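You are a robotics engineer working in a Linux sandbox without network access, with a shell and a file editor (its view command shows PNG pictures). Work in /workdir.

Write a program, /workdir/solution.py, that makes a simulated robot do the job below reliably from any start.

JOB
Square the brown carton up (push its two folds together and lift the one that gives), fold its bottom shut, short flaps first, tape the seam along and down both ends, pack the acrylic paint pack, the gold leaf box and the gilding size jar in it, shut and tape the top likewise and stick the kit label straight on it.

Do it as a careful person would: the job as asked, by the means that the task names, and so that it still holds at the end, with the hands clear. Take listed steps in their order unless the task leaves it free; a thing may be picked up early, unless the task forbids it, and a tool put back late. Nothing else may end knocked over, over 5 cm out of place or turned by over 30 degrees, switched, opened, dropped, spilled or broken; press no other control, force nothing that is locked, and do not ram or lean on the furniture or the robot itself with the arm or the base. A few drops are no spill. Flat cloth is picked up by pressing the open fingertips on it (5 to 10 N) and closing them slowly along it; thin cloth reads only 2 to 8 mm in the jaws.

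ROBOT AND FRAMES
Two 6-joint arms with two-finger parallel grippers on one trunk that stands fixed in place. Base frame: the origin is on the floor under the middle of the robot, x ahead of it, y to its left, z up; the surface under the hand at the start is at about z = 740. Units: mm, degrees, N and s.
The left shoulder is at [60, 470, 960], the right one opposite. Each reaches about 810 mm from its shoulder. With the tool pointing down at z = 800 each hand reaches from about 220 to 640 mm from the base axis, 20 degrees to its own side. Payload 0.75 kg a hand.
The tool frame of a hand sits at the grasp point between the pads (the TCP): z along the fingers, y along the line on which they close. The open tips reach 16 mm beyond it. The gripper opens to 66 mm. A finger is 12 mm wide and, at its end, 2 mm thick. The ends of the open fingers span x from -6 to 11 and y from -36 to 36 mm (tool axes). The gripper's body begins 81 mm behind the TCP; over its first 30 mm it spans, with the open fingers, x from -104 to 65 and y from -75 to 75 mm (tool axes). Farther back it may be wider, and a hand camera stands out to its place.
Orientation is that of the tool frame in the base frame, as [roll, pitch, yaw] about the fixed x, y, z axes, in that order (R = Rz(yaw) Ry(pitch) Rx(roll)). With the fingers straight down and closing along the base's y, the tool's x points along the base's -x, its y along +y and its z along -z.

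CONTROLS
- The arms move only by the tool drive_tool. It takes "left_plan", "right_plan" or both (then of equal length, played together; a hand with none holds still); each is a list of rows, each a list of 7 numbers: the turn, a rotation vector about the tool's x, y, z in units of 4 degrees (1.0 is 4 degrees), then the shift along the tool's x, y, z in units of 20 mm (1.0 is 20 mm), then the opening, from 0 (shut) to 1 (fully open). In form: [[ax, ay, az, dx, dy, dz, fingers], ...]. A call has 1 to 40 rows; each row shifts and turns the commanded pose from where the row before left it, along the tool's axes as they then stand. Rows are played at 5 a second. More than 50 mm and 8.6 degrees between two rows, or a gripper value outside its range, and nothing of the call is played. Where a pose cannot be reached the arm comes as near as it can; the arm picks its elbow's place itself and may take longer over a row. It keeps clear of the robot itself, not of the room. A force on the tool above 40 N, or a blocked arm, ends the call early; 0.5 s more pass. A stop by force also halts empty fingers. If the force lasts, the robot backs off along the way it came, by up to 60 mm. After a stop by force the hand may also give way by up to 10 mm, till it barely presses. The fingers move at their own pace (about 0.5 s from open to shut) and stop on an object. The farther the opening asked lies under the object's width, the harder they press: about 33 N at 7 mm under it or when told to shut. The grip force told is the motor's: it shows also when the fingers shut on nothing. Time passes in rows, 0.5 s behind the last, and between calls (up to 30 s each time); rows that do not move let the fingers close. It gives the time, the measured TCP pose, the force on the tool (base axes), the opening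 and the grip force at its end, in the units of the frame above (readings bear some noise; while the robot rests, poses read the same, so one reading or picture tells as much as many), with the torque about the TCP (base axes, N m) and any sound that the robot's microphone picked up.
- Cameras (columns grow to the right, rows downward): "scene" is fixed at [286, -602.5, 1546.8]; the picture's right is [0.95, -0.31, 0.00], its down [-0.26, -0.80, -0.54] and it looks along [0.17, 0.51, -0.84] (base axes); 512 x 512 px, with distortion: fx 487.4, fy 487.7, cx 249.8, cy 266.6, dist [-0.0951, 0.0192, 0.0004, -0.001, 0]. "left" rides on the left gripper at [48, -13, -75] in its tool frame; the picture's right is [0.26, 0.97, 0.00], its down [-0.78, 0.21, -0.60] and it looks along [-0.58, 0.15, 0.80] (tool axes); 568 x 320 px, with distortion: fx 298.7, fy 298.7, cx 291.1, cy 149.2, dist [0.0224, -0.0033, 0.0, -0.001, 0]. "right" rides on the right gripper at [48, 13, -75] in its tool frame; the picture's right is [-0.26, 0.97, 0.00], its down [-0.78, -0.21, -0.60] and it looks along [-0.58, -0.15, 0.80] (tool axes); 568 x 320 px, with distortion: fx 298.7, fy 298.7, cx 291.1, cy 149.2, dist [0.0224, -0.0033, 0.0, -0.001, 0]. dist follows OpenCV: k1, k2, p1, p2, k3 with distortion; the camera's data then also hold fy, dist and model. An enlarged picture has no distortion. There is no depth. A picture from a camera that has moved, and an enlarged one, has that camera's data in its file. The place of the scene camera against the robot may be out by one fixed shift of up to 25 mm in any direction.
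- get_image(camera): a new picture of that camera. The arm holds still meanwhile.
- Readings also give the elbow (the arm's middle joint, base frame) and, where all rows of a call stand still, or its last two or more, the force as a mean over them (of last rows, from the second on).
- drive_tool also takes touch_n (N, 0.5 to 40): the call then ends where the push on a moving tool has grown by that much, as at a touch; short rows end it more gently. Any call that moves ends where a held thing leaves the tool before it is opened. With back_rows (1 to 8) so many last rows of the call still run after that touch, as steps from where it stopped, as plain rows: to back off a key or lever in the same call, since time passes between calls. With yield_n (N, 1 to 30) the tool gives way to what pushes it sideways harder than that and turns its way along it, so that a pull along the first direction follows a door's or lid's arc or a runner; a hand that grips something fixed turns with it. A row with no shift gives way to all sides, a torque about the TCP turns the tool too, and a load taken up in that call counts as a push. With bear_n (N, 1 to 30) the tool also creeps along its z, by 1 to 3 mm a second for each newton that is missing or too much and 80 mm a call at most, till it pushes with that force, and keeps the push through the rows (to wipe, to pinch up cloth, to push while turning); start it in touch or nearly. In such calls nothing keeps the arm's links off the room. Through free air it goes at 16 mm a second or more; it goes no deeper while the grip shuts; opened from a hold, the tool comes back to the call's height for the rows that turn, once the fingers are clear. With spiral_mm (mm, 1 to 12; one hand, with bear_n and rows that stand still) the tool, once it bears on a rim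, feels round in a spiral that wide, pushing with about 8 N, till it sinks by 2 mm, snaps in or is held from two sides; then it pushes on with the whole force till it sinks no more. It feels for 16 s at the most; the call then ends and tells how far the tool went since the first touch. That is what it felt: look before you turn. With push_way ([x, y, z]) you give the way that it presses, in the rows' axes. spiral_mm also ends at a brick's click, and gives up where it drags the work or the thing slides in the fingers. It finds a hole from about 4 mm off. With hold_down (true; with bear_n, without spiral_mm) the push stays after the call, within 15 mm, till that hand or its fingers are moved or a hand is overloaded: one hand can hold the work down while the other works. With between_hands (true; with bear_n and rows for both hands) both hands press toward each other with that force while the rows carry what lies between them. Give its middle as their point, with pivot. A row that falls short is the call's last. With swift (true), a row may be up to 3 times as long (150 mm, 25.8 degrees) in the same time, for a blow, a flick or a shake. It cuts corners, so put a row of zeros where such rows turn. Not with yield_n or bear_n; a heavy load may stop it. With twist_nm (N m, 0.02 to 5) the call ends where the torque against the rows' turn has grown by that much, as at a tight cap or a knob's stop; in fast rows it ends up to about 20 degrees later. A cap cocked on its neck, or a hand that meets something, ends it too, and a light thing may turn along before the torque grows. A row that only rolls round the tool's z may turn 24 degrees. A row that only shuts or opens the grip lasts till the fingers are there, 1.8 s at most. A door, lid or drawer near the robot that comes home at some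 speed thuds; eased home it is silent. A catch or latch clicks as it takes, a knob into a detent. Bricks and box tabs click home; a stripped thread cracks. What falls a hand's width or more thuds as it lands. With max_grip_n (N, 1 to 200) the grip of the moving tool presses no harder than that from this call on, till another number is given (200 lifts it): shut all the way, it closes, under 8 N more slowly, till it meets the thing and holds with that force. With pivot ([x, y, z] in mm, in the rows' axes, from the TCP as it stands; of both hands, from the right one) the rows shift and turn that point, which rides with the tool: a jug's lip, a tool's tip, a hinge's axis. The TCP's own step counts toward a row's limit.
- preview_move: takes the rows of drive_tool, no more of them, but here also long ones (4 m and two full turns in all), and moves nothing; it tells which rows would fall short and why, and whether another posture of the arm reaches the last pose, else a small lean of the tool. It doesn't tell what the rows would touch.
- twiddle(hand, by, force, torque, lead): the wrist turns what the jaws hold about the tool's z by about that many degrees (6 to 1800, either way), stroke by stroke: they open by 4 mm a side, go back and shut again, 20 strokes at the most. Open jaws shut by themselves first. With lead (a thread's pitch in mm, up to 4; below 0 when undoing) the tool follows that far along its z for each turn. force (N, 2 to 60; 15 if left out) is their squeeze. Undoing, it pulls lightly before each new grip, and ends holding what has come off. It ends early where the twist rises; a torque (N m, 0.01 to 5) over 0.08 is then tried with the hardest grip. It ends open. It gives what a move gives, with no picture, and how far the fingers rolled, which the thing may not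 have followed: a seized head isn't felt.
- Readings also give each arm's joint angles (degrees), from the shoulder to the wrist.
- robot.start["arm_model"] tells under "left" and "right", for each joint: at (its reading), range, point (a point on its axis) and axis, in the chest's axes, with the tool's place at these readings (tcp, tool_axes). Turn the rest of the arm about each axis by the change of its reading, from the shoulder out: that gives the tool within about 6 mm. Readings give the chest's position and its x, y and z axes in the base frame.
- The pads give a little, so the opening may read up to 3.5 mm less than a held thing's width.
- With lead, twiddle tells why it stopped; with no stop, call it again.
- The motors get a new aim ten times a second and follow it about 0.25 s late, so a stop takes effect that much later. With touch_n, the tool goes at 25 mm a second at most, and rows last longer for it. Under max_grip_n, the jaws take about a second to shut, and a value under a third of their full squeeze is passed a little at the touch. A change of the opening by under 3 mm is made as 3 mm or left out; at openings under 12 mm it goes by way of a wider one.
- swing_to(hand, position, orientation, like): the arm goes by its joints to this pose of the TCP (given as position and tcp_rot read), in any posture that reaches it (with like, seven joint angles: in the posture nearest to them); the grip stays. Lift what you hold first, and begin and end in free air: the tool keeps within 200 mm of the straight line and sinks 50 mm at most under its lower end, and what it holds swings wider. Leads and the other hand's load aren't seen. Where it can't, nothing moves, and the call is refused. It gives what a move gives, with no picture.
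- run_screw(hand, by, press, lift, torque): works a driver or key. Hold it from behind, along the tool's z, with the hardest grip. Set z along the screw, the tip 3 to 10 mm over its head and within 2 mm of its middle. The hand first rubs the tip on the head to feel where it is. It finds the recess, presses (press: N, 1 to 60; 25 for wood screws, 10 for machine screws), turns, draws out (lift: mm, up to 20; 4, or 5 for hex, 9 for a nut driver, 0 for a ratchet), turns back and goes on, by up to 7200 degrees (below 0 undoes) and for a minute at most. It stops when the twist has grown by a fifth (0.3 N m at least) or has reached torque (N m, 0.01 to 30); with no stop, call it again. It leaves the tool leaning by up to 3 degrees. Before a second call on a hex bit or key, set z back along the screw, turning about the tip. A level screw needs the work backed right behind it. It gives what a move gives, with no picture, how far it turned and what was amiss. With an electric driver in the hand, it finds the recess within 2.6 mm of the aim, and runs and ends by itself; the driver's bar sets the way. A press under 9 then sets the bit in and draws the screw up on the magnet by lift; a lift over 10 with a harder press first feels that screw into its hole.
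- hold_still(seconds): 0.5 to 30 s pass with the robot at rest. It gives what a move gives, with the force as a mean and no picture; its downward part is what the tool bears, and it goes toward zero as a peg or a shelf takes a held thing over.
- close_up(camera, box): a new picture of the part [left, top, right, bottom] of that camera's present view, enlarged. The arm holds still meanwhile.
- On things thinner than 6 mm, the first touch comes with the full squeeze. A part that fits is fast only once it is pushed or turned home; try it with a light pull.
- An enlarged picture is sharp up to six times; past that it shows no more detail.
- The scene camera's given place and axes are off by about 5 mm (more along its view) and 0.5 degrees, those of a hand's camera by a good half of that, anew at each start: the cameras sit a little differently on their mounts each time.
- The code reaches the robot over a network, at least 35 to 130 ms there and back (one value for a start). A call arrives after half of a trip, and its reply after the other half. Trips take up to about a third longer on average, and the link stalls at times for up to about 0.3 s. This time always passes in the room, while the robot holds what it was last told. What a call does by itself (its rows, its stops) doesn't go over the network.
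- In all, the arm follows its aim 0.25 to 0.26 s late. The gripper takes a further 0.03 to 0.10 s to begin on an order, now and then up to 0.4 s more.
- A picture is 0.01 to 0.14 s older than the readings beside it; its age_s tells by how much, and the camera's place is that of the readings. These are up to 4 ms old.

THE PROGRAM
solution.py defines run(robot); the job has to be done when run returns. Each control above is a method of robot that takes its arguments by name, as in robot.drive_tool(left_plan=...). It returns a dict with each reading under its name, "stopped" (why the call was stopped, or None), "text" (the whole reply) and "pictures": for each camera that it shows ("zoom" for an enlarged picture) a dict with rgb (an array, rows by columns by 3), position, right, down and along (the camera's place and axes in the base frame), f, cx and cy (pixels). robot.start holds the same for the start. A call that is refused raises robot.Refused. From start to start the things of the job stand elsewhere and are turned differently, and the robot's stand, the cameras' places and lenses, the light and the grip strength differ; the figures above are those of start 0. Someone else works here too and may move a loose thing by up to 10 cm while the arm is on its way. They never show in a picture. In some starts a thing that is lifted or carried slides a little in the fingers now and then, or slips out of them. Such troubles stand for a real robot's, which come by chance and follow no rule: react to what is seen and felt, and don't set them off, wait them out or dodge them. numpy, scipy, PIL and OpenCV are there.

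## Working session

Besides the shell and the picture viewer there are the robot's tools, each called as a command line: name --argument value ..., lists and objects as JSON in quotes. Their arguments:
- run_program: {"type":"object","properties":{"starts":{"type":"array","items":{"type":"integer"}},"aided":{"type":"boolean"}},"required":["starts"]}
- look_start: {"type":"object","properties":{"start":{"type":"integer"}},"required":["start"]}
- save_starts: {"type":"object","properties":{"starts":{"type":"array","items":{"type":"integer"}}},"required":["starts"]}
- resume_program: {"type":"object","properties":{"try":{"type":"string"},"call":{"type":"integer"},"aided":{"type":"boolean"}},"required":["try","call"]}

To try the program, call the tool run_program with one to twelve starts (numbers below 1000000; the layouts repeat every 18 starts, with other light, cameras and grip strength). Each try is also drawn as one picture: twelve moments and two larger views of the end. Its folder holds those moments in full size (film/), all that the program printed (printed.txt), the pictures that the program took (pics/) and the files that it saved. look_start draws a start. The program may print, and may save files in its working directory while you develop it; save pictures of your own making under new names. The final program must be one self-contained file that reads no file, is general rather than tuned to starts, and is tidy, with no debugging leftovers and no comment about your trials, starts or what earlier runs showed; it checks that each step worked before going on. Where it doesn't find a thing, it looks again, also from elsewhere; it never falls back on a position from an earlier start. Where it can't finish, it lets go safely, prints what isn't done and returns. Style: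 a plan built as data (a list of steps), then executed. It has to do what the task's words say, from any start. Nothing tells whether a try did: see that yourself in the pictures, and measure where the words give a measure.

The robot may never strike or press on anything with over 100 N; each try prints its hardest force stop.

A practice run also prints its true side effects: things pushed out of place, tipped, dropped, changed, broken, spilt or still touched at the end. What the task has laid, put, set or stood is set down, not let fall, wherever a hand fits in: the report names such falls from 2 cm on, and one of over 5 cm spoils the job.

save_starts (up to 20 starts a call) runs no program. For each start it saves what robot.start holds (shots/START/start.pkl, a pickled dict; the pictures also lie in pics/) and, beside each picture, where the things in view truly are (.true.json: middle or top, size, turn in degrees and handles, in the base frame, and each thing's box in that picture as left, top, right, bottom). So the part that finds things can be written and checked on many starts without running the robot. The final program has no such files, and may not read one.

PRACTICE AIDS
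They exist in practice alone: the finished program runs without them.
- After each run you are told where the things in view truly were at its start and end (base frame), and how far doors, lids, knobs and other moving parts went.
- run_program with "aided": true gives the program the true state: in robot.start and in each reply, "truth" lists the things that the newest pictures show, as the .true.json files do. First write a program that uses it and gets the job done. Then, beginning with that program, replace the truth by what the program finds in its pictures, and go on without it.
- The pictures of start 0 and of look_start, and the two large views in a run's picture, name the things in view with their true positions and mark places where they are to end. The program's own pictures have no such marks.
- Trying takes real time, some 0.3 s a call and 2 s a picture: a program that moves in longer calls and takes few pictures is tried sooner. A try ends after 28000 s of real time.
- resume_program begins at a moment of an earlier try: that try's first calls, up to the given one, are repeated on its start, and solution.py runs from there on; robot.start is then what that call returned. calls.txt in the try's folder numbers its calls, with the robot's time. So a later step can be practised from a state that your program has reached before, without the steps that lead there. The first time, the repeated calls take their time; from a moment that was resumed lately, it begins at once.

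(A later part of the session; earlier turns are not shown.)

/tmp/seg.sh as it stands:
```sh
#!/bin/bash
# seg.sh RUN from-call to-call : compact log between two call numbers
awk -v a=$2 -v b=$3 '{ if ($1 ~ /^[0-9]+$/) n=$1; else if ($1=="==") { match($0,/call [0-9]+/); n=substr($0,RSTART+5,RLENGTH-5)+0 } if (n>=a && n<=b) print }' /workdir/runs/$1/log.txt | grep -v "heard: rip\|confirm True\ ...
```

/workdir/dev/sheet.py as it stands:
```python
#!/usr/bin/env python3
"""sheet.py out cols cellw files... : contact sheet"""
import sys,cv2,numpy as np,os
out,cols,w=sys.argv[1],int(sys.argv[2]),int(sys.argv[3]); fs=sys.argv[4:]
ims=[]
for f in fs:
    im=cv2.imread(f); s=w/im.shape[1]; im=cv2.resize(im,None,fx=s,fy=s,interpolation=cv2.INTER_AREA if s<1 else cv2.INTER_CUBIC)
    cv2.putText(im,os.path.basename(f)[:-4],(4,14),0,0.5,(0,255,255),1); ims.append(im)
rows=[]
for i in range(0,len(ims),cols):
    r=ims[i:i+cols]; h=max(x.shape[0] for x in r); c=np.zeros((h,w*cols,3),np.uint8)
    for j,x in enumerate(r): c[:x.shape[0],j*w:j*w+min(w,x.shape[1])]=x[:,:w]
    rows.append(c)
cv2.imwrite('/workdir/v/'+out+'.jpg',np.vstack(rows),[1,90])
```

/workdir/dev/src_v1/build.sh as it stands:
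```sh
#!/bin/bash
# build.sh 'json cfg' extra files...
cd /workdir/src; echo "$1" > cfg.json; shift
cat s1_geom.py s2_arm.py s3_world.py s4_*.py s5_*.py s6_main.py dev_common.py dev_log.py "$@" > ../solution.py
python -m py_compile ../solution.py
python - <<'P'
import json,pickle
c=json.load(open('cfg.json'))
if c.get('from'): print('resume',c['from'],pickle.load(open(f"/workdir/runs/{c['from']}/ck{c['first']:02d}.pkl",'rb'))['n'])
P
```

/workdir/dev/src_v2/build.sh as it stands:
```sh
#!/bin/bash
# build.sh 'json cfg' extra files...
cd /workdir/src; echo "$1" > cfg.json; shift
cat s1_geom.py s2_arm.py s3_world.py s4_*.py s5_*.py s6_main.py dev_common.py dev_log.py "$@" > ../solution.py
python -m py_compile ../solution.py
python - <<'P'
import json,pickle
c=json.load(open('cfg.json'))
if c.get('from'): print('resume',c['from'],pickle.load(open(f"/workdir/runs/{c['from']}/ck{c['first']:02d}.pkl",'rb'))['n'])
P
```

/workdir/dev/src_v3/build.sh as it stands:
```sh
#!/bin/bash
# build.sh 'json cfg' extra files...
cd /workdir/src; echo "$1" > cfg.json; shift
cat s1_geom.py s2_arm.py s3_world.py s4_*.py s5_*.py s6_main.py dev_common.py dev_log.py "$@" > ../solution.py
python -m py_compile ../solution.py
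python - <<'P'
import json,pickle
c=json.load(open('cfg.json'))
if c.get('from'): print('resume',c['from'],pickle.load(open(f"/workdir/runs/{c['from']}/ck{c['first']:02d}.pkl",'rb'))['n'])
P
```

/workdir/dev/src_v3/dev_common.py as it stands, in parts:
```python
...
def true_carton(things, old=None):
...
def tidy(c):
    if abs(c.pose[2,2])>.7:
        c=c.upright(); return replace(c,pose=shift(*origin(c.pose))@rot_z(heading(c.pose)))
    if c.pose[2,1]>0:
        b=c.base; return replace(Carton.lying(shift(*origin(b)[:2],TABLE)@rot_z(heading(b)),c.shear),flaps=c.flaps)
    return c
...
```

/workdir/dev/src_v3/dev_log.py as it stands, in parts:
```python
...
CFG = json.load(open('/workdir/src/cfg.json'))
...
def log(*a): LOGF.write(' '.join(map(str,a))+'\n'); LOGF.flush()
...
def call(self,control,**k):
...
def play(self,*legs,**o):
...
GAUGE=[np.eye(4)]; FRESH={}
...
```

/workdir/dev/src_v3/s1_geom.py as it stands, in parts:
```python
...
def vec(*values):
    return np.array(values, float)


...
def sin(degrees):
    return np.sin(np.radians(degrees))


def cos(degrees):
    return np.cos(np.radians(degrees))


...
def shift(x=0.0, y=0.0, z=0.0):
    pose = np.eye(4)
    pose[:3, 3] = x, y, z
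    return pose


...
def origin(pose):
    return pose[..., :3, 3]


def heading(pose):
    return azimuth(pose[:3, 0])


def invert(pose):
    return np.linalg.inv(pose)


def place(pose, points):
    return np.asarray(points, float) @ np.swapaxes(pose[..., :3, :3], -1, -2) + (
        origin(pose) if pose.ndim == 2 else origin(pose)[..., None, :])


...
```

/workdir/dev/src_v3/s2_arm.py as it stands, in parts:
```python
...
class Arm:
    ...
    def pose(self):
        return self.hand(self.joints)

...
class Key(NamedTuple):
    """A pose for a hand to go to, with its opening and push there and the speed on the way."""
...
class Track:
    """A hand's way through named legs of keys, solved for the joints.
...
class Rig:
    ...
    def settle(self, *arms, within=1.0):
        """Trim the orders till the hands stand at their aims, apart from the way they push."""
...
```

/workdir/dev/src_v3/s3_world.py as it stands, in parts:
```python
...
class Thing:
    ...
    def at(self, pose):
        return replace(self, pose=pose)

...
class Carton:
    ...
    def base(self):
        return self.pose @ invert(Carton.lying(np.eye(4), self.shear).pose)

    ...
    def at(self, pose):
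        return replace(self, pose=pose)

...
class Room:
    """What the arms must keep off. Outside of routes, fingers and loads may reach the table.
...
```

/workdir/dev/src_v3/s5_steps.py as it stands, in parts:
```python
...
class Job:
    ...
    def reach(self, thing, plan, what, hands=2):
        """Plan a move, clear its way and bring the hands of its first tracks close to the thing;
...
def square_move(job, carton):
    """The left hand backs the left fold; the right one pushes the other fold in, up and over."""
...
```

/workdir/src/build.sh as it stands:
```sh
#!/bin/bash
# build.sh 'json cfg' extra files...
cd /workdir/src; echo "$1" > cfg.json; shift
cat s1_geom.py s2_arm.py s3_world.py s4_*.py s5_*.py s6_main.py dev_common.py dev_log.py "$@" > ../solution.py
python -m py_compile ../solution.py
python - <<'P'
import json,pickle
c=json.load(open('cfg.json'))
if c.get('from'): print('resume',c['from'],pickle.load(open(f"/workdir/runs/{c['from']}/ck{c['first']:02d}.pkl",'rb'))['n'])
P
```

```bash
cd /workdir; /tmp/seg.sh 089_start56 177 300; python dev/sheet.py a 3 500 $(ls runs/089_start56/snap_*.jpg | sed -n '1p;5p;6p;7p;9p;11p')
```

```text
== 2 square the carton up (call 177, t 0, real 240)
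 191 down l [334 -8 741] e[-0.4 1.2 -0.5] r0.3 F[-5 7 5] w0.0 | r [ 338 -379 747] e[ 3 -1.9 0.3] r0.6 F[-4 0 4] w0.0
 sh 2.0 L [335.8 -13.1 743.8] R [ 334.8 -373.1 748.7] tilt -0.1 az -90.2
 197 squeeze l [334 -10 742] e[-1 1.5 -0.4] r0.5 F[-4 10 6] w0.0 | r [ 338 -375 747] e[ 3.2 -0.8 0.1] r0.5 F[-1 -4 0] w0.0
 sh 2.0 L [335.2 -12.6 743.8] R [ 335.7 -372.5 748.7] tilt -0.1 az -89.9
 199 squeeze l [334 -11 741] e[-0.6 0.6 -0.5] r0.5 F[-2 12 7] w0.0 | r [ 338 -375 747] e[ 2.8 -1.2 0.1] r0.3 F[ 0 -10 0] w0.0
 sh 2.0 L [334.3 -13.3 743.5] R [ 335.9 -373.2 749.5] tilt 0.1 az -89.7
 201 squeeze l [334 -11 742] e[-0.9 0.6 -0.2] r0.4 F[-2 19 10] w0.0 | r [ 336 -374 747] e[ 1.5 -0.4 0.6] r0.3 F[ -2 -16 -1] w0.0
 sh 2.0 L [333.3 -12.5 744.3] R [ 334.5 -372.4 749.8] tilt 0.0 az -89.8
 203 squeeze l [334 -12 742] e[-1.1 0.3 -0.5] r0.7 F[ 0 21 11] w0.0 | r [ 335 -374 747] e[ 0.1 -0.3 0.5] r0.6 F[ -4 -22 -1] w0.0
 sh 2.0 L [332.6 -12.6 744.3] R [ 332.9 -372.6 749.8] tilt 0.0 az -90.0
 205 lift l [334 -12 742] e[-1.2 0.3 -0.3] r0.6 F[ 1 21 10] w0.0 | r [ 337 -374 755] e[1.9 1.4 2.8] r1.2 F[ 0 -20 -6] w0.0
 sh 2.1 L [332.7 -12.7 743.6] R [ 334.8 -372.4 757.4] tilt 1.3 az -89.7
 207 lift l [334 -12 742] e[-1.2 0.2 -0.3] r0.6 F[ 0 20 10] w0.0 | r [ 338 -374 760] e[2.7 1.3 2.8] r0.9 F[ 0 -21 -5] w0.0
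 sh 2.1 L [332.5 -12.8 743.5] R [ 336.2 -372.1 763.5] tilt 2.3 az -89.4
 209 lift l [334 -13 742] e[-1.3 -1.2 -0.1] r1.0 F[-1 16 7] w0.0 | r [ 339 -374 773] e[ 4.4 -0.6 3.2] r0.7 F[ 0 -16 -4] w0.0
 sh 2.1 L [332.5 -13.6 743.5] R [ 337.5 -371.9 777.4] tilt 4.5 az -89.2
 211 lift l [334 -13 742] e[-0.8 -1.4 0.3] r0.4 F[-1 9 7] w0.0 | r [ 341 -371 798] e[ 5.8 -3.7 3.4] r1.1 F[ 7 -10 -2] w0.0
 sh 2.1 L [332.5 -13.5 743.4] R [ 338.9 -368.6 801.7] tilt 8.4 az -89.0
 213 lift l [335 -12 741] e[-0.4 0.3 -0.7] r0.7 F[-1 8 7] w0.0 | r [ 343 -365 821] e[ 7.9 -9.4 1.8] r2.1 F[ 0 -12 -2] w0.0
 sh 2.1 L [333 -12.9 743.6] R [ 341.2 -363.3 825.4] tilt 12.3 az -88.7
 215 lift l [340 -7 741] e[ 4.7 4.7 -1.1] r0.9 F[1 7 9] w0.0 | r [ 351 -351 855] e[ 16 -18.7 4.5] r4.0 F[ 2 -18 0] w0.0
 sh 2.1 L [338.3 -7.8 743.1] R [ 349.9 -347.8 860.8] tilt 18.2 az -88.0
 217 lift l [348 -1 741] e[13 11.2 -0.9] r1.7 F[-1 13 13] w0.0 | r [ 362 -335 880] e[ 27.4 -34.1 5.6] r6.7 F[ -1 -27 5] w0.0
 sh 2.1 L [346.5 -1.8 743.5] R [ 361 -332.2 885.6] tilt 22.4 az -87.5
 STOP stopped in row 3 (right hand): the arm was blocked; the commanded pose is now the measured one
 219 lift l [348 0 741] e[0 0 0] r0.0 F[-1 2 2] w0.0 | r [ 375 -329 893] e[0 0 0] r0.0 F[ 2 -1 -1] w0.0
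!! Setback at 'square the carton up': a move was stopped: stopped in row 3 (right hand): the arm was blocked; the commanded pose is now the measured one
 sh 2.1 L [346.8 -0.3 743.3] R [ 373.5 -325.1 896.1] tilt 24.2 az -85.3
enough
```

View /workdir/v/a.jpg

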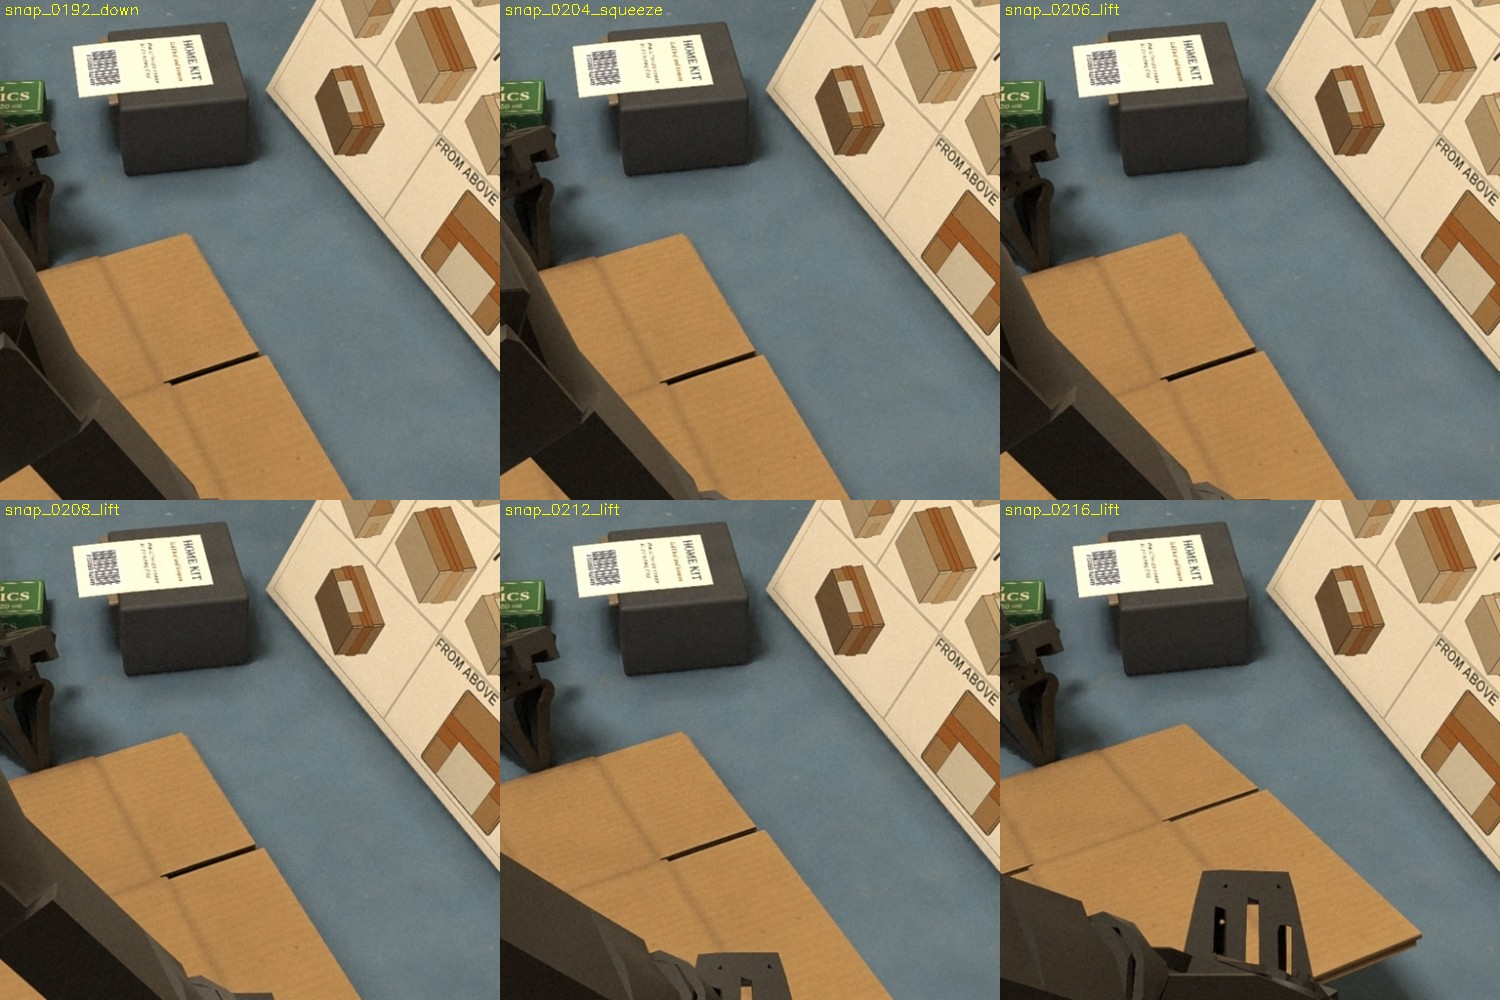

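```bash
cd /workdir/src; sed -n 1,60p s1_geom.py; grep -n "^def \|^class " s1_geom.py; sed -n '/^def aim/,/^$/p' s1_geom.py
```

```text
"""Erect the brown carton, pack the kit, tape the carton shut and label it.

Lengths are in mm, angles in degrees, forces in N. Poses are 4x4 matrices in the base frame.
A hand's frame has the tool's axes and sits between the fingertips. PLAN, at the end of the
file, lists the steps; run() works through it.
"""
import itertools
import math
from contextlib import suppress
from dataclasses import dataclass, field, replace
from functools import cache, partial
from typing import Callable, NamedTuple

import cv2
import numpy as np
from scipy.linalg import solveh_banded
from scipy.optimize import least_squares
from scipy.sparse.csgraph import dijkstra
from scipy.spatial.transform import Rotation


class Trouble(Exception):
    """Something did not go as planned."""


class NoWay(Trouble):
    """An arm cannot get to where it is wanted."""


def require(condition, complaint):
    if not condition:
        raise Trouble(complaint)


# ---------------------------------------------------------------------------- geometry

X, Y, Z = np.eye(3)
NOWHERE = np.zeros(3)


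def vec(*values):
    return np.array(values, float)


def unit(v):
    return v / np.linalg.norm(v, axis=-1, keepdims=True)


def wrap(degrees, period=360):
    return (degrees + period / 2) % period - period / 2


def sin(degrees):
    return np.sin(np.radians(degrees))


def cos(degrees):
    return np.cos(np.radians(degrees))


22:class Trouble(Exception):
26:class NoWay(Trouble):
30:def require(condition, complaint):
41:def vec(*values):
45:def unit(v):
49:def wrap(degrees, period=360):
53:def sin(degrees):
57:def cos(degrees):
61:def azimuth(v):
65:def shift(x=0.0, y=0.0, z=0.0):
71:def spin(axis, degrees):
85:def nudge(values):
92:def turn_of(pose):
96:def origin(pose):
100:def heading(pose):
104:def invert(pose):
108:def place(pose, points):
113:def blend(first, last, shares):
122:def aim(toward, dip, roll=0.0):
128:def back(distance):
132:class Box(NamedTuple):
158:def box_between(low, high, colour="", is_round=False):
163:def drum(centre, radius, height, colour):
167:def gaps(balls, boxes, far=60.0):
179:def ball_gaps(first, second):
185:def as_balls(points, radius=0.0):
189:def place_balls(pose, balls):
def aim(toward, dip, roll=0.0):
    """A hand pointing to an azimuth and `dip` below level; with no roll its jaws open sideways
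    and its camera is underneath."""
    return rot_z(toward) @ rot_y(dip + 90) @ rot_z(roll)
```

```bash
cd /workdir/src; cat > /tmp/x2.py <<'E'
def tr(rig,tag=''):
    r=rig.call('get_image',camera='scene')
    c=true_carton(r['truth'])
    if c is None: log('       no truth'); return
    c=c.at(GAUGE[0]@c.pose); a=vec(cos(c.shear),sin(c.shear),0)*75
    L,R=place(c.pose,[-105*X-a,105*X+a])
    log(f'       {tag} sh {c.shear:.1f} L {L} R {R} tilt {np.degrees(np.arcsin(c.pose[2,0])):.1f} az {heading(c.pose):.1f}')
    return c
def go(job,name,lk,rk,**o):
    ts=[Track(a,{name:k},Room([]),start=a.row) for a,k in ((job.left,lk),(job.right,rk)) if k]
    job.play(name,*ts,**o)
def experiment(job):
    carton=job.scene.carton; rig=job.rig
    mv=job.reach(carton,lambda:square_move(job,carton),'sq'); base=carton.base
    RL,RR=[(invert(base)@a.target)[:3,:3] for a in rig.arms]
    def P(R,y,z): T=shift(0,y,z); T[:3,:3]=R; return base@T
    for h,F,lf in CFG['trials']:
        lk=lambda off=0,up=0,press=0,push=0,**k:Key(P(RL,105+1+off,1.5+up),0,-press*Z-push*base[:3,1],**k)
        def rk(off=0,z=h,push=0,press=0,ang=2,**k): return Key(P(RR,-105-150*cos(ang)-1-off,z+150*(sin(ang)-sin(2))),0,push*base[:3,1]-press*Z,**k)
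        go(job,'down',[lk(3,rows=4),lk(3,press=4,rows=2)],[rk(8,1.5,rows=4),rk(8,1.5,press=4,rows=2)])
        z0=origin(job.right.pose)[2]
        go(job,'up',None,[rk(6,rows=3)]); rig.settle(job.right,within=.5)
        go(job,'touch',[lk(0,press=4,rows=4)],[rk(-2,rows=4)])
        log(f'  ## h {h} F {F} lf {lf} table {z0:.1f} tip over table {origin(job.right.pose)[2]-z0:.1f}')
        go(job,'squeeze',[lk(0,press=4,push=lf*F*s,rows=2) for s in(.15,.5,1)],[rk(-2-(1-lf)*F*s*.3,push=F*s,rows=2) for s in(.15,.5,1)])
        s0=np.linalg.norm(origin(job.left.pose)-origin(job.right.pose))
        go(job,'lift',[lk(0,press=4,push=lf*F,rows=3)]*2,[rk(-2-(1-lf)*F*.3,push=F,ang=a,rows=3) for a in(5,10)])
        tr(rig,f'span {np.linalg.norm(origin(job.left.pose)-origin(job.right.pose))-s0:.1f}')
        go(job,'back',[lk(0,press=4,push=2*lf,rows=4),lk(3,rows=2),lk(5,8,rows=2)],[rk(0,push=2,rows=4),rk(3,rows=2),rk(8,10,rows=2)])
        c=tr(rig,'after'); base=tidy(c).base
E
./build.sh '{"from":"088_start56","first":2,"upto":2,"mute":["near","up","back","down"],"trials":[[3,22,1],[5,22,1],[6.5,22,1],[8,22,1],[9.5,22,1],[3,22,0],[5,22,0],[6.5,22,0],[8,22,0],[9.5,22,0],[11,22,0]]}' /tmp/x2.py
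```

```text
resume 088_start56 177
```

resume_program --try "088_start56" --call 177 --aided true

```text
start 56: the program ran to its end; ended at 630 s after 137 calls; force stops 0; side effects: kit carton is still touched; kit carton right is still touched; kit carton back is still touched; picture: runs/090_start56/film.png
truly, at the start (base frame, mm): acrylic paint pack middle [340.0, 203.0, 754.0], turned -18.0 degrees; brown carton inside top [320.0, -102.0, 818.0], turned -73.0 degrees; gold leaf box middle [315.0, 95.0, 756.0], turned 180.0 degrees; gilding size jar middle [337.0, 315.0, 760.0], turned -67.0 degrees; kit label middle [470.0, 132.0, 815.0], turned -104.0 degrees; brown carton left wall middle [355.0, -61.0, 748.0], turned to 2.0 degrees (shut 90.0, open 0.0); brown carton left bottom flap middle [273.0, -85.0, 748.0], turned to 0.0 degrees (shut 90.0, open 0.0); brown carton front bottom flap middle [278.0, -115.0, 742.0], turned to 0.0 degrees (shut 90.0, open 0.0); brown carton left top flap middle [436.0, -37.0, 748.0], turned to 0.0 degrees (shut 90.0, open 0.0); brown carton back wall middle [406.0, -233.0, 751.0], turned to 178.0 degrees (shut 90.0, open 0.0); brown carton front top flap middle [448.0, -64.0, 742.0], turned to 0.0 degrees (shut 90.0, open 0.0); brown carton back bottom flap middle [321.0, -259.0, 751.0], turned to 0.0 degrees (shut 90.0, open 0.0); brown carton right wall middle [415.0, -262.0, 744.0], turned to 2.0 degrees (shut 90.0, open 0.0); brown carton right bottom flap middle [333.0, -286.0, 744.0], turned to -0.0 degrees (shut 90.0, open 0.0); brown carton back top flap middle [491.0, -208.0, 751.0], turned to 0.0 degrees (shut 90.0, open 0.0); label feeder middle [495.0, 126.0, 777.0], turned -104.0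 degrees
truly, at the end (base frame, mm): brown carton middle [296.0, -148.0, 754.0], turned -88.0 degrees; acrylic paint pack middle [340.0, 203.0, 754.0], turned -18.0 degrees; brown carton inside top [253.0, -154.0, 831.0], turned -88.0 degrees; gold leaf box middle [286.0, 459.0, 756.0], turned -179.0 degrees; gilding size jar middle [337.0, 315.0, 760.0], turned -67.0 degrees; kit label middle [470.0, 132.0, 815.0], turned -104.0 degrees; brown carton right wall middle [304.0, -328.0, 748.0], turned to 2.8 degrees (shut 90.0, open 0.0); brown carton left wall middle [295.0, -118.0, 763.0], turned to 2.8 degrees (shut 90.0, open 0.0); brown carton back wall middle [302.0, -298.0, 757.0], turned to 177.2 degrees (shut 90.0, open 0.0); brown carton left bottom flap middle [210.0, -122.0, 764.0], turned to -0.0 degrees (shut 90.0, open 0.0); brown carton right top flap middle [388.0, -324.0, 747.0], turned to 0.3 degrees (shut 90.0, open 0.0); brown carton left top flap middle [380.0, -115.0, 762.0], turned to -0.1 degrees (shut 90.0, open 0.0); brown carton back top flap middle [391.0, -294.0, 756.0], turned to 0.1 degrees (shut 90.0, open 0.0); brown carton back bottom flap middle [214.0, -302.0, 758.0], turned to 0.0 degrees (shut 90.0, open 0.0); brown carton front top flap middle [385.0, -144.0, 753.0], turned to 0.5 degrees (shut 90.0, open 0.0); red tape gun middle [466.0, -434.0, 769.0], turned 27.0 degrees
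truly, parts that move: brown carton left wall turns from 90 (shut) to 0 (open) degrees: 2 at the start, 2 to 11.4 on the way, 2.8 at the end; brown carton left bottom flap turns from 90 (shut) to 0 (open) degrees: 0 at the start, 0 to 0 on the way, -0 at the end; brown carton front bottom flap turns from 90 (shut) to 0 (open) degrees: 0 at the start, 0 to 0.2 on the way, 0.2 at the end; brown carton left top flap turns from 90 (shut) to 0 (open) degrees: 0 at the start, -0.1 to 0 on the way, -0.1 at the end; brown carton back wall turns from 90 (shut) to 0 (open) degrees: 178 at the start, 168.6 to 178 on the way, 177.2 at the end; brown carton front top flap turns from 90 (shut) to 0 (open) degrees: 0 at the start, 0 to 0.5 on the way, 0.5 at the end; brown carton back bottom flap turns from 90 (shut) to 0 (open) degrees: 0 at the start, 0 to 0 on the way, 0 at the end; brown carton right wall turns from 90 (shut) to 0 (open) degrees: 2 at the start, 2 to 11.4 on the way, 2.8 at the end
```

```bash
cd /workdir; X="touch" /tmp/seg.sh 090_start56 177 400
```

```text
 ## h 3 F 22 lf 1 table 742.9 tip over table 0.0
 198 squeeze l [329 -15 742] e[-5.7 -3.6 0.2] r1.0 F[ 2 15 8] w0.0 | r [ 335 -378 743] e[ 0.4 -6.7 0 ] r0.8 F[-10 -28 18] w0.0
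 199 lift l [329 -15 742] e[-5.8 -3.6 0.2] r1.0 F[ 0 18 10] w0.0 | r [ 338 -375 763] e[ 3.5 -6.7 -0.6] r0.6 F[ 3 -24 -4] w0.0
 span -1.5 sh 9.6 L [334.1 -15.3 744 ] R [ 336.1 -373.2 768.8] tilt -0.0 az -89.7
 after sh 2.0 L [335.4 -7.5 750.9] R [ 331.7 -367.3 743.7] tilt -2.0 az -90.6
 ## h 5 F 22 lf 1 table 742.9 tip over table 3.0
 207 squeeze l [334 -6 742] e[-1.6 0.7 0.1] r0.9 F[ 2 20 10] w0.0 | r [ 333 -369 746] e[ 1.6 -2.5 0.9] r0.2 F[ 1 -22 0] w0.0
 208 lift l [334 -6 742] e[-1.6 0.7 0.2] r1.0 F[-2 22 10] w0.0 | r [ 333 -366 767] e[ 1.3 -2.4 1.1] r0.3 F[ 2 -22 -4] w0.0
 span -1.4 sh 10.0 L [338.9 -6.7 744.2] R [ 331.9 -364.4 769.9] tilt -0.0 az -91.1
 after sh 2.0 L [336 -6.6 754.7] R [ 328.8 -366.4 754.2] tilt -0.9 az -91.2
 ## h 6.5 F 22 lf 1 table 743.4 tip over table 3.8
 219 squeeze l [327 -10 742] e[-9.2 -4.7 0.1] r1.3 F[-1 19 9] w0.0 | r [ 333 -372 747] e[ 4.2 -6.9 0.6] r1.0 F[ -5 -17 3] w0.0
 220 lift l [327 -10 742] e[-9.2 -4.8 0.1] r1.2 F[ 0 17 9] w0.0 | r [ 332 -371 767] e[ 3.4 -7.7 -0.1] r0.8 F[ -1 -16 -5] w0.0
 span -0.7 sh 10.1 L [331.5 -11.2 744.1] R [ 331.7 -368.9 769.9] tilt -0.1 az -90.0
 after sh 2.0 L [330.5 -12.5 758.5] R [ 330.1 -372.4 754.4] tilt -1.5 az -90.1
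 ## h 8 F 22 lf 1 table 743.2 tip over table 3.6
 231 squeeze l [323 -16 742] e[-7 -4.2 0.2] r1.0 F[ 2 15 8] w0.0 | r [ 332 -378 748] e[ 2 -6.5 -0.3] r1.0 F[ 1 -19 -4] w0.0
 232 lift l [323 -16 742] e[-7 -4.1 0.1] r1.0 F[ 2 15 10] w0.0 | r [ 333 -376 769] e[ 2.4 -6.7 0.4] r0.7 F[ 1 -18 -4] w0.0
 span -1.0 sh 10.8 L [328.5 -16.3 744.2] R [ 331.5 -373.6 771.8] tilt -0.1 az -89.5
 after sh 2.0 L [325.9 -16.1 755.4] R [ 328.2 -376 752.1] tilt -1.4 az -89.6
 ## h 9.5 F 22 lf 1 table 743.2 tip over table 6.7
 243 squeeze l [317 -20 742] e[-8.8 -5.4 0.7] r1.2 F[ 2 14 5] w0.0 | r [ 332 -382 750] e[ 3.6 -7 0.6] r0.9 F[ -3 -17 -1] w0.0
 244 lift l [316 -20 742] e[-9.6 -5.1 0.1] r1.4 F[ 3 12 7] w0.0 | r [ 331 -380 771] e[ 3.1 -7 0.8] r0.5 F[ -1 -15 -4] w0.0
 span -0.8 sh 11.4 L [321.8 -20.7 744.4] R [ 330.3 -377.7 773.3] tilt -0.1 az -88.6
 after sh 2.6 L [320 -20.6 757.7] R [ 327.2 -380.4 750.9] tilt -2.2 az -88.9
 ## h 3 F 22 lf 0 table 743.1 tip over table -0.1
 255 squeeze l [319 -21 746] e[-0.6 -1.7 4.1] r1.0 F[-2 7 11] w0.0 | r [ 332 -383 744] e[ 4.6 -10.1 0.7] r1.7 F[ -3 -21 14] w0.0
 256 lift l [326 -15 741] e[ 6 4.5 -0.1] r0.9 F[-1 8 8] w0.0 | r [ 331 -376 763] e[ 3.6 -5.9 -1.1] r1.1 F[ 4 -14 -5] w0.0
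 span 0.3 sh 8.2 L [330.7 -16.1 744.5] R [ 329.4 -374.6 764.8] tilt -0.2 az -90.2
 after sh 2.0 L [316.1 -24.9 759 ] R [ 327.6 -384.6 750.9] tilt -2.1 az -88.2
 ## h 5 F 22 lf 0 table 742.8 tip over table 1.6
 265 squeeze l [318 -22 743] e[2.3 1.9 1.4] r0.6 F[-1 7 6] w0.0 | r [ 326 -384 746] e[-1.6 -7.4 0.6] r0.8 F[ -2 -18 10] w0.0
 266 lift l [322 -19 741] e[ 6 4.9 -0.2] r0.9 F[-1 8 8] w0.0 | r [ 323 -381 763] e[-4.3 -5.9 -2.8] r1.0 F[ 1 -14 -5] w0.0
 span -0.2 sh 5.7 L [326.9 -20.2 744.2] R [ 322 -379.1 765.2] tilt 1.0 az -90.8
 after sh 2.0 L [313.2 -29.2 760.4] R [ 324.9 -388.9 750.4] tilt -2.4 az -88.1
 ## h 6.5 F 22 lf 0 table 742.8 tip over table 4.2
 274 squeeze l [317 -25 742] e[3.9 2.7 0.2] r0.7 F[-1 7 7] w0.0 | r [ 325 -387 748] e[ 0.4 -6.4 1.3] r0.4 F[ 1 -14 -5] w0.0
 275 lift l [318 -25 742] e[5 3.4 0.2] r0.8 F[-1 7 8] w0.0 | r [ 326 -385 768] e[ 1.8 -6.1 0.3] r0.7 F[ 5 -12 -5] w0.0
 span -0.9 sh 9.4 L [322.9 -25.2 744.3] R [ 325.1 -383.1 769.5] tilt 0.1 az -89.6
 after sh 2.0 L [309.8 -32.9 760.2] R [ 322.3 -392.5 753 ] tilt -2.0 az -88.0
 ## h 8 F 22 lf 0 table 742.8 tip over table 3.9
 286 squeeze l [314 -30 742] e[4.4 2 0.3] r0.6 F[0 7 9] w0.0 | r [ 322 -392 748] e[ 0 -6.8 -0.3] r0.7 F[ 0 -15 -5] w0.0
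 287 lift l [314 -29 742] e[4.7 2.6 0.2] r0.8 F[0 7 7] w0.0 | r [ 323 -389 768] e[ 1.5 -6.7 -1 ] r0.7 F[ 2 -15 -5] w0.0
 span -0.7 sh 10.2 L [319.1 -29.8 744 ] R [ 322.3 -387.5 769.9] tilt -0.1 az -89.5
 after sh 2.0 L [305.8 -37.3 761.4] R [ 320 -396.8 752.1] tilt -2.3 az -87.7
 ## h 9.5 F 22 lf 0 table 742.9 tip over table 5.2
 298 squeeze l [307 -33 741] e[ 1.4 2.8 -0.5] r0.5 F[0 6 9] w0.0 | r [ 318 -395 749] e[-1.6 -6.4 -0.2] r0.7 F[ 1 -13 -4] w0.0
 299 lift l [309 -33 742] e[3.7 3.4 0.6] r0.7 F[-1 7 9] w0.0 | r [ 319 -393 769] e[-0.3 -6.3 -1 ] r0.6 F[ 4 -16 -4] w0.0
 span -0.9 sh 9.1 L [313.8 -33.5 744.1] R [ 318.3 -391.2 771.8] tilt 0.6 az -89.3
 after sh 2.0 L [301.6 -41.2 759.9] R [ 315.6 -400.8 749.8] tilt -2.4 az -87.8
 ## h 11 F 22 lf 0 table 743.2 tip over table 6.7
 310 squeeze l [301 -37 742] e[-0.1 2.9 0.4] r0.5 F[-2 8 10] w0.0 | r [ 314 -399 751] e[-0.8 -5.9 -0.3] r0.8 F[ 3 -12 -5] w0.0
 311 lift l [303 -37 742] e[1.2 3.4 0.4] r0.6 F[-2 8 10] w0.0 | r [ 315 -397 770] e[-0.6 -6.4 -2 ] r0.7 F[ 3 -12 -6] w0.0
 span -0.2 sh 5.7 L [306.9 -37.2 744 ] R [ 313.8 -395.6 772 ] tilt 2.1 az -88.9
 after sh 2.8 L [297.5 -45.2 761.5] R [ 310.8 -404.7 749.5] tilt -3.1 az -87.9
end 314 {'left': 22.9, 'right': 22.3} real 205
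```

```bash
cd /workdir/src; python - <<'E'
s=open('/tmp/x2.py').read()
s=s.replace("        tr(rig,f'span {np.linalg.norm(origin(job.left.pose)-origin(job.right.pose))-s0:.1f}')\n","        if tr(rig,f'span {np.linalg.norm(origin(job.left.pose)-origin(job.right.pose))-s0:.1f}').shear>3: return\n")
s=s.replace("[lk(0,press=4,push=2*lf,rows=4),lk(3,rows=2),lk(5,8,rows=2)],[rk(0,push=2,rows=4),rk(3,rows=2),rk(8,10,rows=2)]","[lk(0,press=4,push=2*lf,rows=4),lk(8,rows=2),lk(12,8,rows=2)],[rk(0,push=2,rows=4),rk(8,rows=2),rk(14,10,rows=2)]")
s=s.replace("go(job,'up',None,[rk(6,rows=3)]); rig.settle(job.right,within=.5)","go(job,'up',None,[rk(8,h+10,rows=2),rk(7,rows=3)]); rig.settle(job.right,within=.5)")
s=s.replace("rk(8,1.5,rows=4),rk(8,1.5,press=4,rows=2)","rk(10,2.5,rows=4),rk(10,2.5,press=4,rows=2)")
open('/tmp/x2.py','w').write(s)
E
./build.sh '{"from":"088_start56","first":2,"upto":2,"mute":["near","up","back","down"],"trials":[[8,22,0],[6.5,16,1],[8,16,1],[10,16,1],[6.5,22,1],[8,22,1],[10,22,1],[5,22,1],[3,22,1],[8,28,1]]}' /tmp/x2.py
```

```text
resume 088_start56 177
```

resume_program --try "088_start56" --call 177 --aided true

```text
start 56: the program ran to its end; ended at 538 s after 58 calls; force stops 0; side effects: kit carton is still touched; kit carton right is still touched; kit carton back is still touched; kit carton left is still touched; picture: runs/091_start56/film.png
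truly, at the start (base frame, mm): acrylic paint pack middle [340.0, 203.0, 754.0], turned -18.0 degrees; brown carton inside top [320.0, -102.0, 818.0], turned -73.0 degrees; gold leaf box middle [315.0, 95.0, 756.0], turned 180.0 degrees; gilding size jar middle [337.0, 315.0, 760.0], turned -67.0 degrees; kit label middle [470.0, 132.0, 815.0], turned -104.0 degrees; brown carton left wall middle [355.0, -61.0, 748.0], turned to 2.0 degrees (shut 90.0, open 0.0); brown carton left bottom flap middle [273.0, -85.0, 748.0], turned to 0.0 degrees (shut 90.0, open 0.0); brown carton front bottom flap middle [278.0, -115.0, 742.0], turned to 0.0 degrees (shut 90.0, open 0.0); brown carton left top flap middle [436.0, -37.0, 748.0], turned to 0.0 degrees (shut 90.0, open 0.0); brown carton back wall middle [406.0, -233.0, 751.0], turned to 178.0 degrees (shut 90.0, open 0.0); brown carton front top flap middle [448.0, -64.0, 742.0], turned to 0.0 degrees (shut 90.0, open 0.0); brown carton back bottom flap middle [321.0, -259.0, 751.0], turned to 0.0 degrees (shut 90.0, open 0.0); brown carton right wall middle [415.0, -262.0, 744.0], turned to 2.0 degrees (shut 90.0, open 0.0); brown carton right bottom flap middle [333.0, -286.0, 744.0], turned to -0.0 degrees (shut 90.0, open 0.0); brown carton back top flap middle [491.0, -208.0, 751.0], turned to 0.0 degrees (shut 90.0, open 0.0); label feeder middle [495.0, 126.0, 777.0], turned -104.0 degrees
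truly, at the end (base frame, mm): brown carton middle [310.0, -82.0, 742.0], turned -84.0 degrees; acrylic paint pack middle [340.0, 203.0, 754.0], turned -18.0 degrees; gold leaf box middle [286.0, 459.0, 756.0], turned -179.0 degrees; gilding size jar middle [337.0, 315.0, 760.0], turned -67.0 degrees; kit label middle [470.0, 132.0, 815.0], turned -104.0 degrees; brown carton left wall middle [306.0, -50.0, 760.0], turned to 11.1 degrees (shut 90.0, open 0.0); brown carton right wall middle [329.0, -260.0, 756.0], turned to 11.1 degrees (shut 90.0, open 0.0); brown carton back wall middle [325.0, -228.0, 774.0], turned to 168.9 degrees (shut 90.0, open 0.0); brown carton left top flap middle [391.0, -41.0, 760.0], turned to 0.0 degrees (shut 90.0, open 0.0); brown carton right top flap middle [413.0, -250.0, 756.0], turned to 0.0 degrees (shut 90.0, open 0.0); brown carton right bottom flap middle [244.0, -269.0, 756.0], turned to 0.0 degrees (shut 90.0, open 0.0); brown carton left bottom flap middle [222.0, -59.0, 760.0], turned to 0.0 degrees (shut 90.0, open 0.0); brown carton front top flap middle [398.0, -72.0, 742.0], turned to 0.0 degrees (shut 90.0, open 0.0); brown carton back top flap middle [414.0, -218.0, 774.0], turned to 0.0 degrees (shut 90.0, open 0.0); brown carton back bottom flap middle [237.0, -238.0, 774.0], turned to 0.0 degrees (shut 90.0, open 0.0); brown carton front bottom flap middle [221.0, -91.0, 742.0], turned to 0.0 degrees (shut 90.0, open 0.0)
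truly, parts that move: brown carton left wall turns from 90 (shut) to 0 (open) degrees: 2 at the start, 2 to 11.1 on the way, 11.1 at the end; brown carton left bottom flap turns from 90 (shut) to 0 (open) degrees: 0 at the start, 0 to 0 on the way, 0 at the end; brown carton front bottom flap turns from 90 (shut) to 0 (open) degrees: 0 at the start, 0 to 0 on the way, 0 at the end; brown carton left top flap turns from 90 (shut) to 0 (open) degrees: 0 at the start, 0 to 0 on the way, 0 at the end; brown carton back wall turns from 90 (shut) to 0 (open) degrees: 178 at the start, 168.9 to 178 on the way, 168.9 at the end; brown carton front top flap turns from 90 (shut) to 0 (open) degrees: 0 at the start, 0 to 0 on the way, 0 at the end; brown carton back bottom flap turns from 90 (shut) to 0 (open) degrees: 0 at the start, 0 to 0 on the way, 0 at the end; brown carton right wall turns from 90 (shut) to 0 (open) degrees: 2 at the start, 2 to 11.1 on the way, 11.1 at the end
```

```bash
cd /workdir; X="touch\|after\|squeeze" /tmp/seg.sh 091_start56 177 400
```

```text
 ## h 8 F 22 lf 0 table 743.0 tip over table 5.4
 198 lift l [355 2 741] e[20.1 12.9 -0.4] r2.9 F[-1 14 12] w0.0 | r [ 329 -360 769] e[-5.7 2.4 0.3] r1.6 F[ -2 -16 -6] w0.0
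 span 0.4 sh 2.1 L [348.5 1 744.2] R [ 328.9 -357.5 769.9] tilt 3.2 az -93.1
 ## h 6.5 F 16 lf 1 table 743.1 tip over table 3.6
 210 lift l [328 0 741] e[ 2.8 0.9 -0.1] r0.8 F[ 1 14 7] w0.0 | r [ 343 -361 768] e[ 4.8 -3.2 1.2] r0.6 F[ 4 -15 -6] w0.0
 span -0.1 sh 2.0 L [321.1 -1.3 744 ] R [ 343 -359.5 772.2] tilt 3.7 az -86.5
 ## h 8 F 16 lf 1 table 743.2 tip over table 5.2
 222 lift l [317 12 741] e[ 1.8 1.6 -0.2] r0.8 F[-1 16 10] w0.0 | r [ 341 -350 770] e[ 1.2 -3.4 1 ] r0.5 F[ 4 -15 -6] w0.0
 span 0.3 sh 2.0 L [310.9 10 744 ] R [ 342.9 -347.5 770.2] tilt 3.3 az -84.9
 ## h 10 F 16 lf 1 table 743.3 tip over table 6.5
 234 lift l [311 23 741] e[ 3.7 1.9 -0.2] r1.0 F[ 0 14 9] w0.0 | r [ 341 -337 773] e[ 0.8 -1.7 2.7] r0.2 F[ 4 -16 -2] w0.0
 span -0.3 sh 11.1 L [304.3 20.8 744 ] R [ 341.1 -334.6 772 ] tilt -0.1 az -84.1
end 235 {'left': 22.7, 'right': 21.3} real 71
```

```bash
cd /workdir; X="^ *[0-9]* *press" /tmp/seg.sh 088_start56 269 380; echo; /tmp/seg.sh 088_start56 673 750 | grep -v "^ [0-9]* press"
```

```text
== 4 fold the short bottom flaps (call 269, t 650, real 917)
 284 fold l [ 312 -102 897] e[-2.4 -1.7 6.1] r1.2 F[ 7 -15 2] w0.0 | r [ 400 -206 889] e[-1.5 1.9 -2.1] r0.9 F[-2 3 4] w0.0
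 286 find None [137/142 d1.0 n1 p3] up [ 369.4 -145.9 866.5] az 129.6 tilt 0 sh 88 fl [ 3 76 -4 76] [-0 1 1 0]
 true up [ 369.8 -147.3 866.4] az 130.0 tilt 0 sh 87 fl [ 0 71 0 78] [0 1 1 1]
== 5 fold the long bottom flaps (call 289, t 704, real 964)
 306 fold l [298 -98 936] e[ 1.7 -1.4 5.1] r1.5 F[ 1 -2 3] w2.7
 316 fold r [ 440 -193 944] e[-4.3 -0.5 3.9] r0.8 F[4 2 8] w2.9
 322 catch l [ 330 -100 945] e[ 1.2 -0.5 1 ] r0.2 F[ 1 -5 6] w64.0
 324 find None [191/203 d0.8 n36 p2] up [ 358.5 -156.5 866.5] az 126.5 tilt 0 sh 92 fl [90 90 46 90] [-2 1 4 -1]
 true up [ 358 -158.6 868 ] az 126.5 tilt 1 sh 92 fl [73 89 46 88] [-2 1 3 1]
!! Setback at 'fold the long bottom flaps': it has not worked
 true up [ 352.8 -155.9 868.6] az 126.9 tilt 1 sh 92 fl [75 89 46 88] [-2 0 3 1]
 333 find None [298/314 d0.5 n14 p3] up [ 356.8 -158.5 866.5] az 128.8 tilt 0 sh 91 fl [44 90 44 90] [-2 1 3 0]
 true up [ 357.9 -158.7 866.5] az 129.1 tilt 0 sh 90 fl [43 86 44 86] [-1 0 2 1]
 336 find None [277/311 d0.5 n1 p3] up [ 356.4 -159.2 866.5] az 128.8 tilt 0 sh 91 fl [44 90 46 90] [-2 1 4 1]
 true up [ 357.9 -158.7 866.5] az 129.1 tilt 0 sh 90 fl [43 86 44 86] [-1 0 2 1]
 339 find None [272/308 d0.5 n14 p3] up [ 356.4 -159.3 866.5] az 128.8 tilt 0 sh 91 fl [44 90 46 90] [-3 1 4 1]
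 true up [ 357.9 -158.7 866.5] az 129.1 tilt 0 sh 90 fl [43 86 44 86] [-1 0 2 1]
== 5 fold the long bottom flaps (call 342, t 796, real 1120)
 358 fold l [ 282 -108 932] e[-2 1.3 0.7] r0.5 F[ 0 -2 4] w2.5
 364 fold r [ 430 -204 939] e[-0.8 2.7 -0.6] r0.4 F[3 3 3] w2.5
 372 catch l [ 313 -114 948] e[-3 -1.9 4.1] r1.0 F[ 0 -3 7] w64.6
 374 find None [158/162 d0.6 n19 p2] up [ 349.9 -150.1 866.5] az 127.3 tilt 0 sh 88 fl [90 90 90 90] [-3 1 1 0]
 true up [ 352.2 -149.2 867.4] az 127.2 tilt 1 sh 87 fl [90 90 90 90] [ 0 1 -2 1]
== 6 tape the bottom (call 380, t 877, real 1205)

== 15 fold the short top flaps (call 673, t 1479, real 1968)
 687 fold l [ 329 -111 821] e[8.9 1.7 4.9] r2.5 F[ 6 -16 1] w0.0 | r [ 400 -224 814] e[-3 -0.1 -2.2] r0.5 F[-6 2 4] w0.0
 689 find None [87/92 d0.8 n1 p3] up [ 373.9 -157.5 792.2] az 126.4 tilt 0 sh 93 fl [ -7 76 -11 76] [90 90 90 90]
 true up [ 373.7 -158.8 792.3] az 126.4 tilt 0 sh 92 fl [-8 70 -7 78] [90 90 90 90]
== 16 fold the long top flaps (call 692, t 1531, real 2031)
 712 fold l [ 299 -104 858] e[-4.5 0.6 1.3] r1.0 F[-6 8 6] w2.7
 721 fold r [ 442 -211 869] e[-4.5 -2.2 3.9] r1.7 F[6 1 6] w2.5
 729 catch l [ 333 -112 874] e[-2.5 -3.1 4.4] r0.7 F[-1 -1 7] w66.0
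 731 find None [177/192 d0.6 n28 p2] up [ 362.1 -172.3 792.2] az 125.9 tilt 0 sh 93 fl [90 90 45 90] [90 90 90 90]
 true up [ 362.7 -173.1 792.7] az 126.2 tilt 0 sh 93 fl [64 89 45 89] [90 90 90 90]
!! Setback at 'fold the long top flaps': it has not worked
 true up [ 357.5 -170.8 792.6] az 126.3 tilt 0 sh 93 fl [64 89 45 89] [ 0 0 90 0]
 740 find None [321/329 d0.5 n18 p3] up [ 359.4 -175.6 792.2] az 127.2 tilt 0 sh 93 fl [37 90 45 90] [90 90 90 90]
 true up [ 360.2 -175.4 792.4] az 127.4 tilt 0 sh 93 fl [36 88 45 89] [90 0 90 0]
 743 find None [314/329 d0.5 n1 p3] up [ 359.5 -175 792.2] az 127.2 tilt 0 sh 93 fl [37 90 46 90] [90 90 90 90]
 true up [ 360.2 -175.4 792.4] az 127.4 tilt 0 sh 93 fl [36 88 45 89] [90 0 90 0]
 746 find None [313/329 d0.5 n1 p3] up [ 359.4 -174.8 792.2] az 127.2 tilt 0 sh 93 fl [37 90 46 90] [90 90 90 90]
 true up [ 360.2 -175.4 792.4] az 127.4 tilt 0 sh 93 fl [36 88 45 89] [90 0 90 0]
== 16 fold the long top flaps (call 749, t 1630, real 2190)
```

```bash
cd /workdir; grep -h " press \| catch " runs/088_start56/log.txt | sed 's/  */ /g' | cut -c1-100 | sed -n '1,3p;4,5p'; echo; for s in 54 58 60; do grep -h -A1 " catch " runs/088_start$s/log.txt | sed 's/  */ /g' | cut -c1-100 | head -2; done; python dev/sheet.py a 1 1500 runs/088_start56/look_0324_find.jpg runs/088_start56/look_0374_find.jpg
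```

```text
 303 press r [ 388 -131 912] e[-1. -1.4 3.9] r0.3 F[2 1 5] w65.5
 322 catch l [ 330 -100 945] e[ 1.2 -0.5 1. ] r0.2 F[ 1 -5 6] w64.0
 324 press l [344 -91 934] e[12.6 5.5 7.9] r1.0 F[ 3 -3 12] w52.5
 372 catch l [ 313 -114 948] e[-3. -1.9 4.1] r1.0 F[ 0 -3 7] w64.6
 374 press l [ 311 -109 926] e[-7.9 0.7 -0.4] r0.9 F[-2 2 10] w53.9

 449 catch l [331 -96 952] e[-0.8 -2.5 8.2] r1.3 F[ 0 -2 7] w65.9
 451 press l [333 -91 928] e[-2.4 0.6 2. ] r0.4 F[-1 -1 10] w54.2
 473 catch l [329 -96 951] e[-1.4 -3.3 7. ] r0.8 F[-1 -2 7] w63.8
 475 press l [330 -90 927] e[-4.2 -0.1 1.2] r0.9 F[ 1 -6 10] w53.7
 489 catch l [328 -98 949] e[-4. -4.1 5. ] r0.8 F[ 1 -3 7] w64.6
 491 press l [328 -94 927] e[-7.6 -2.3 1.3] r1.1 F[ 2 -7 10] w52.8
```

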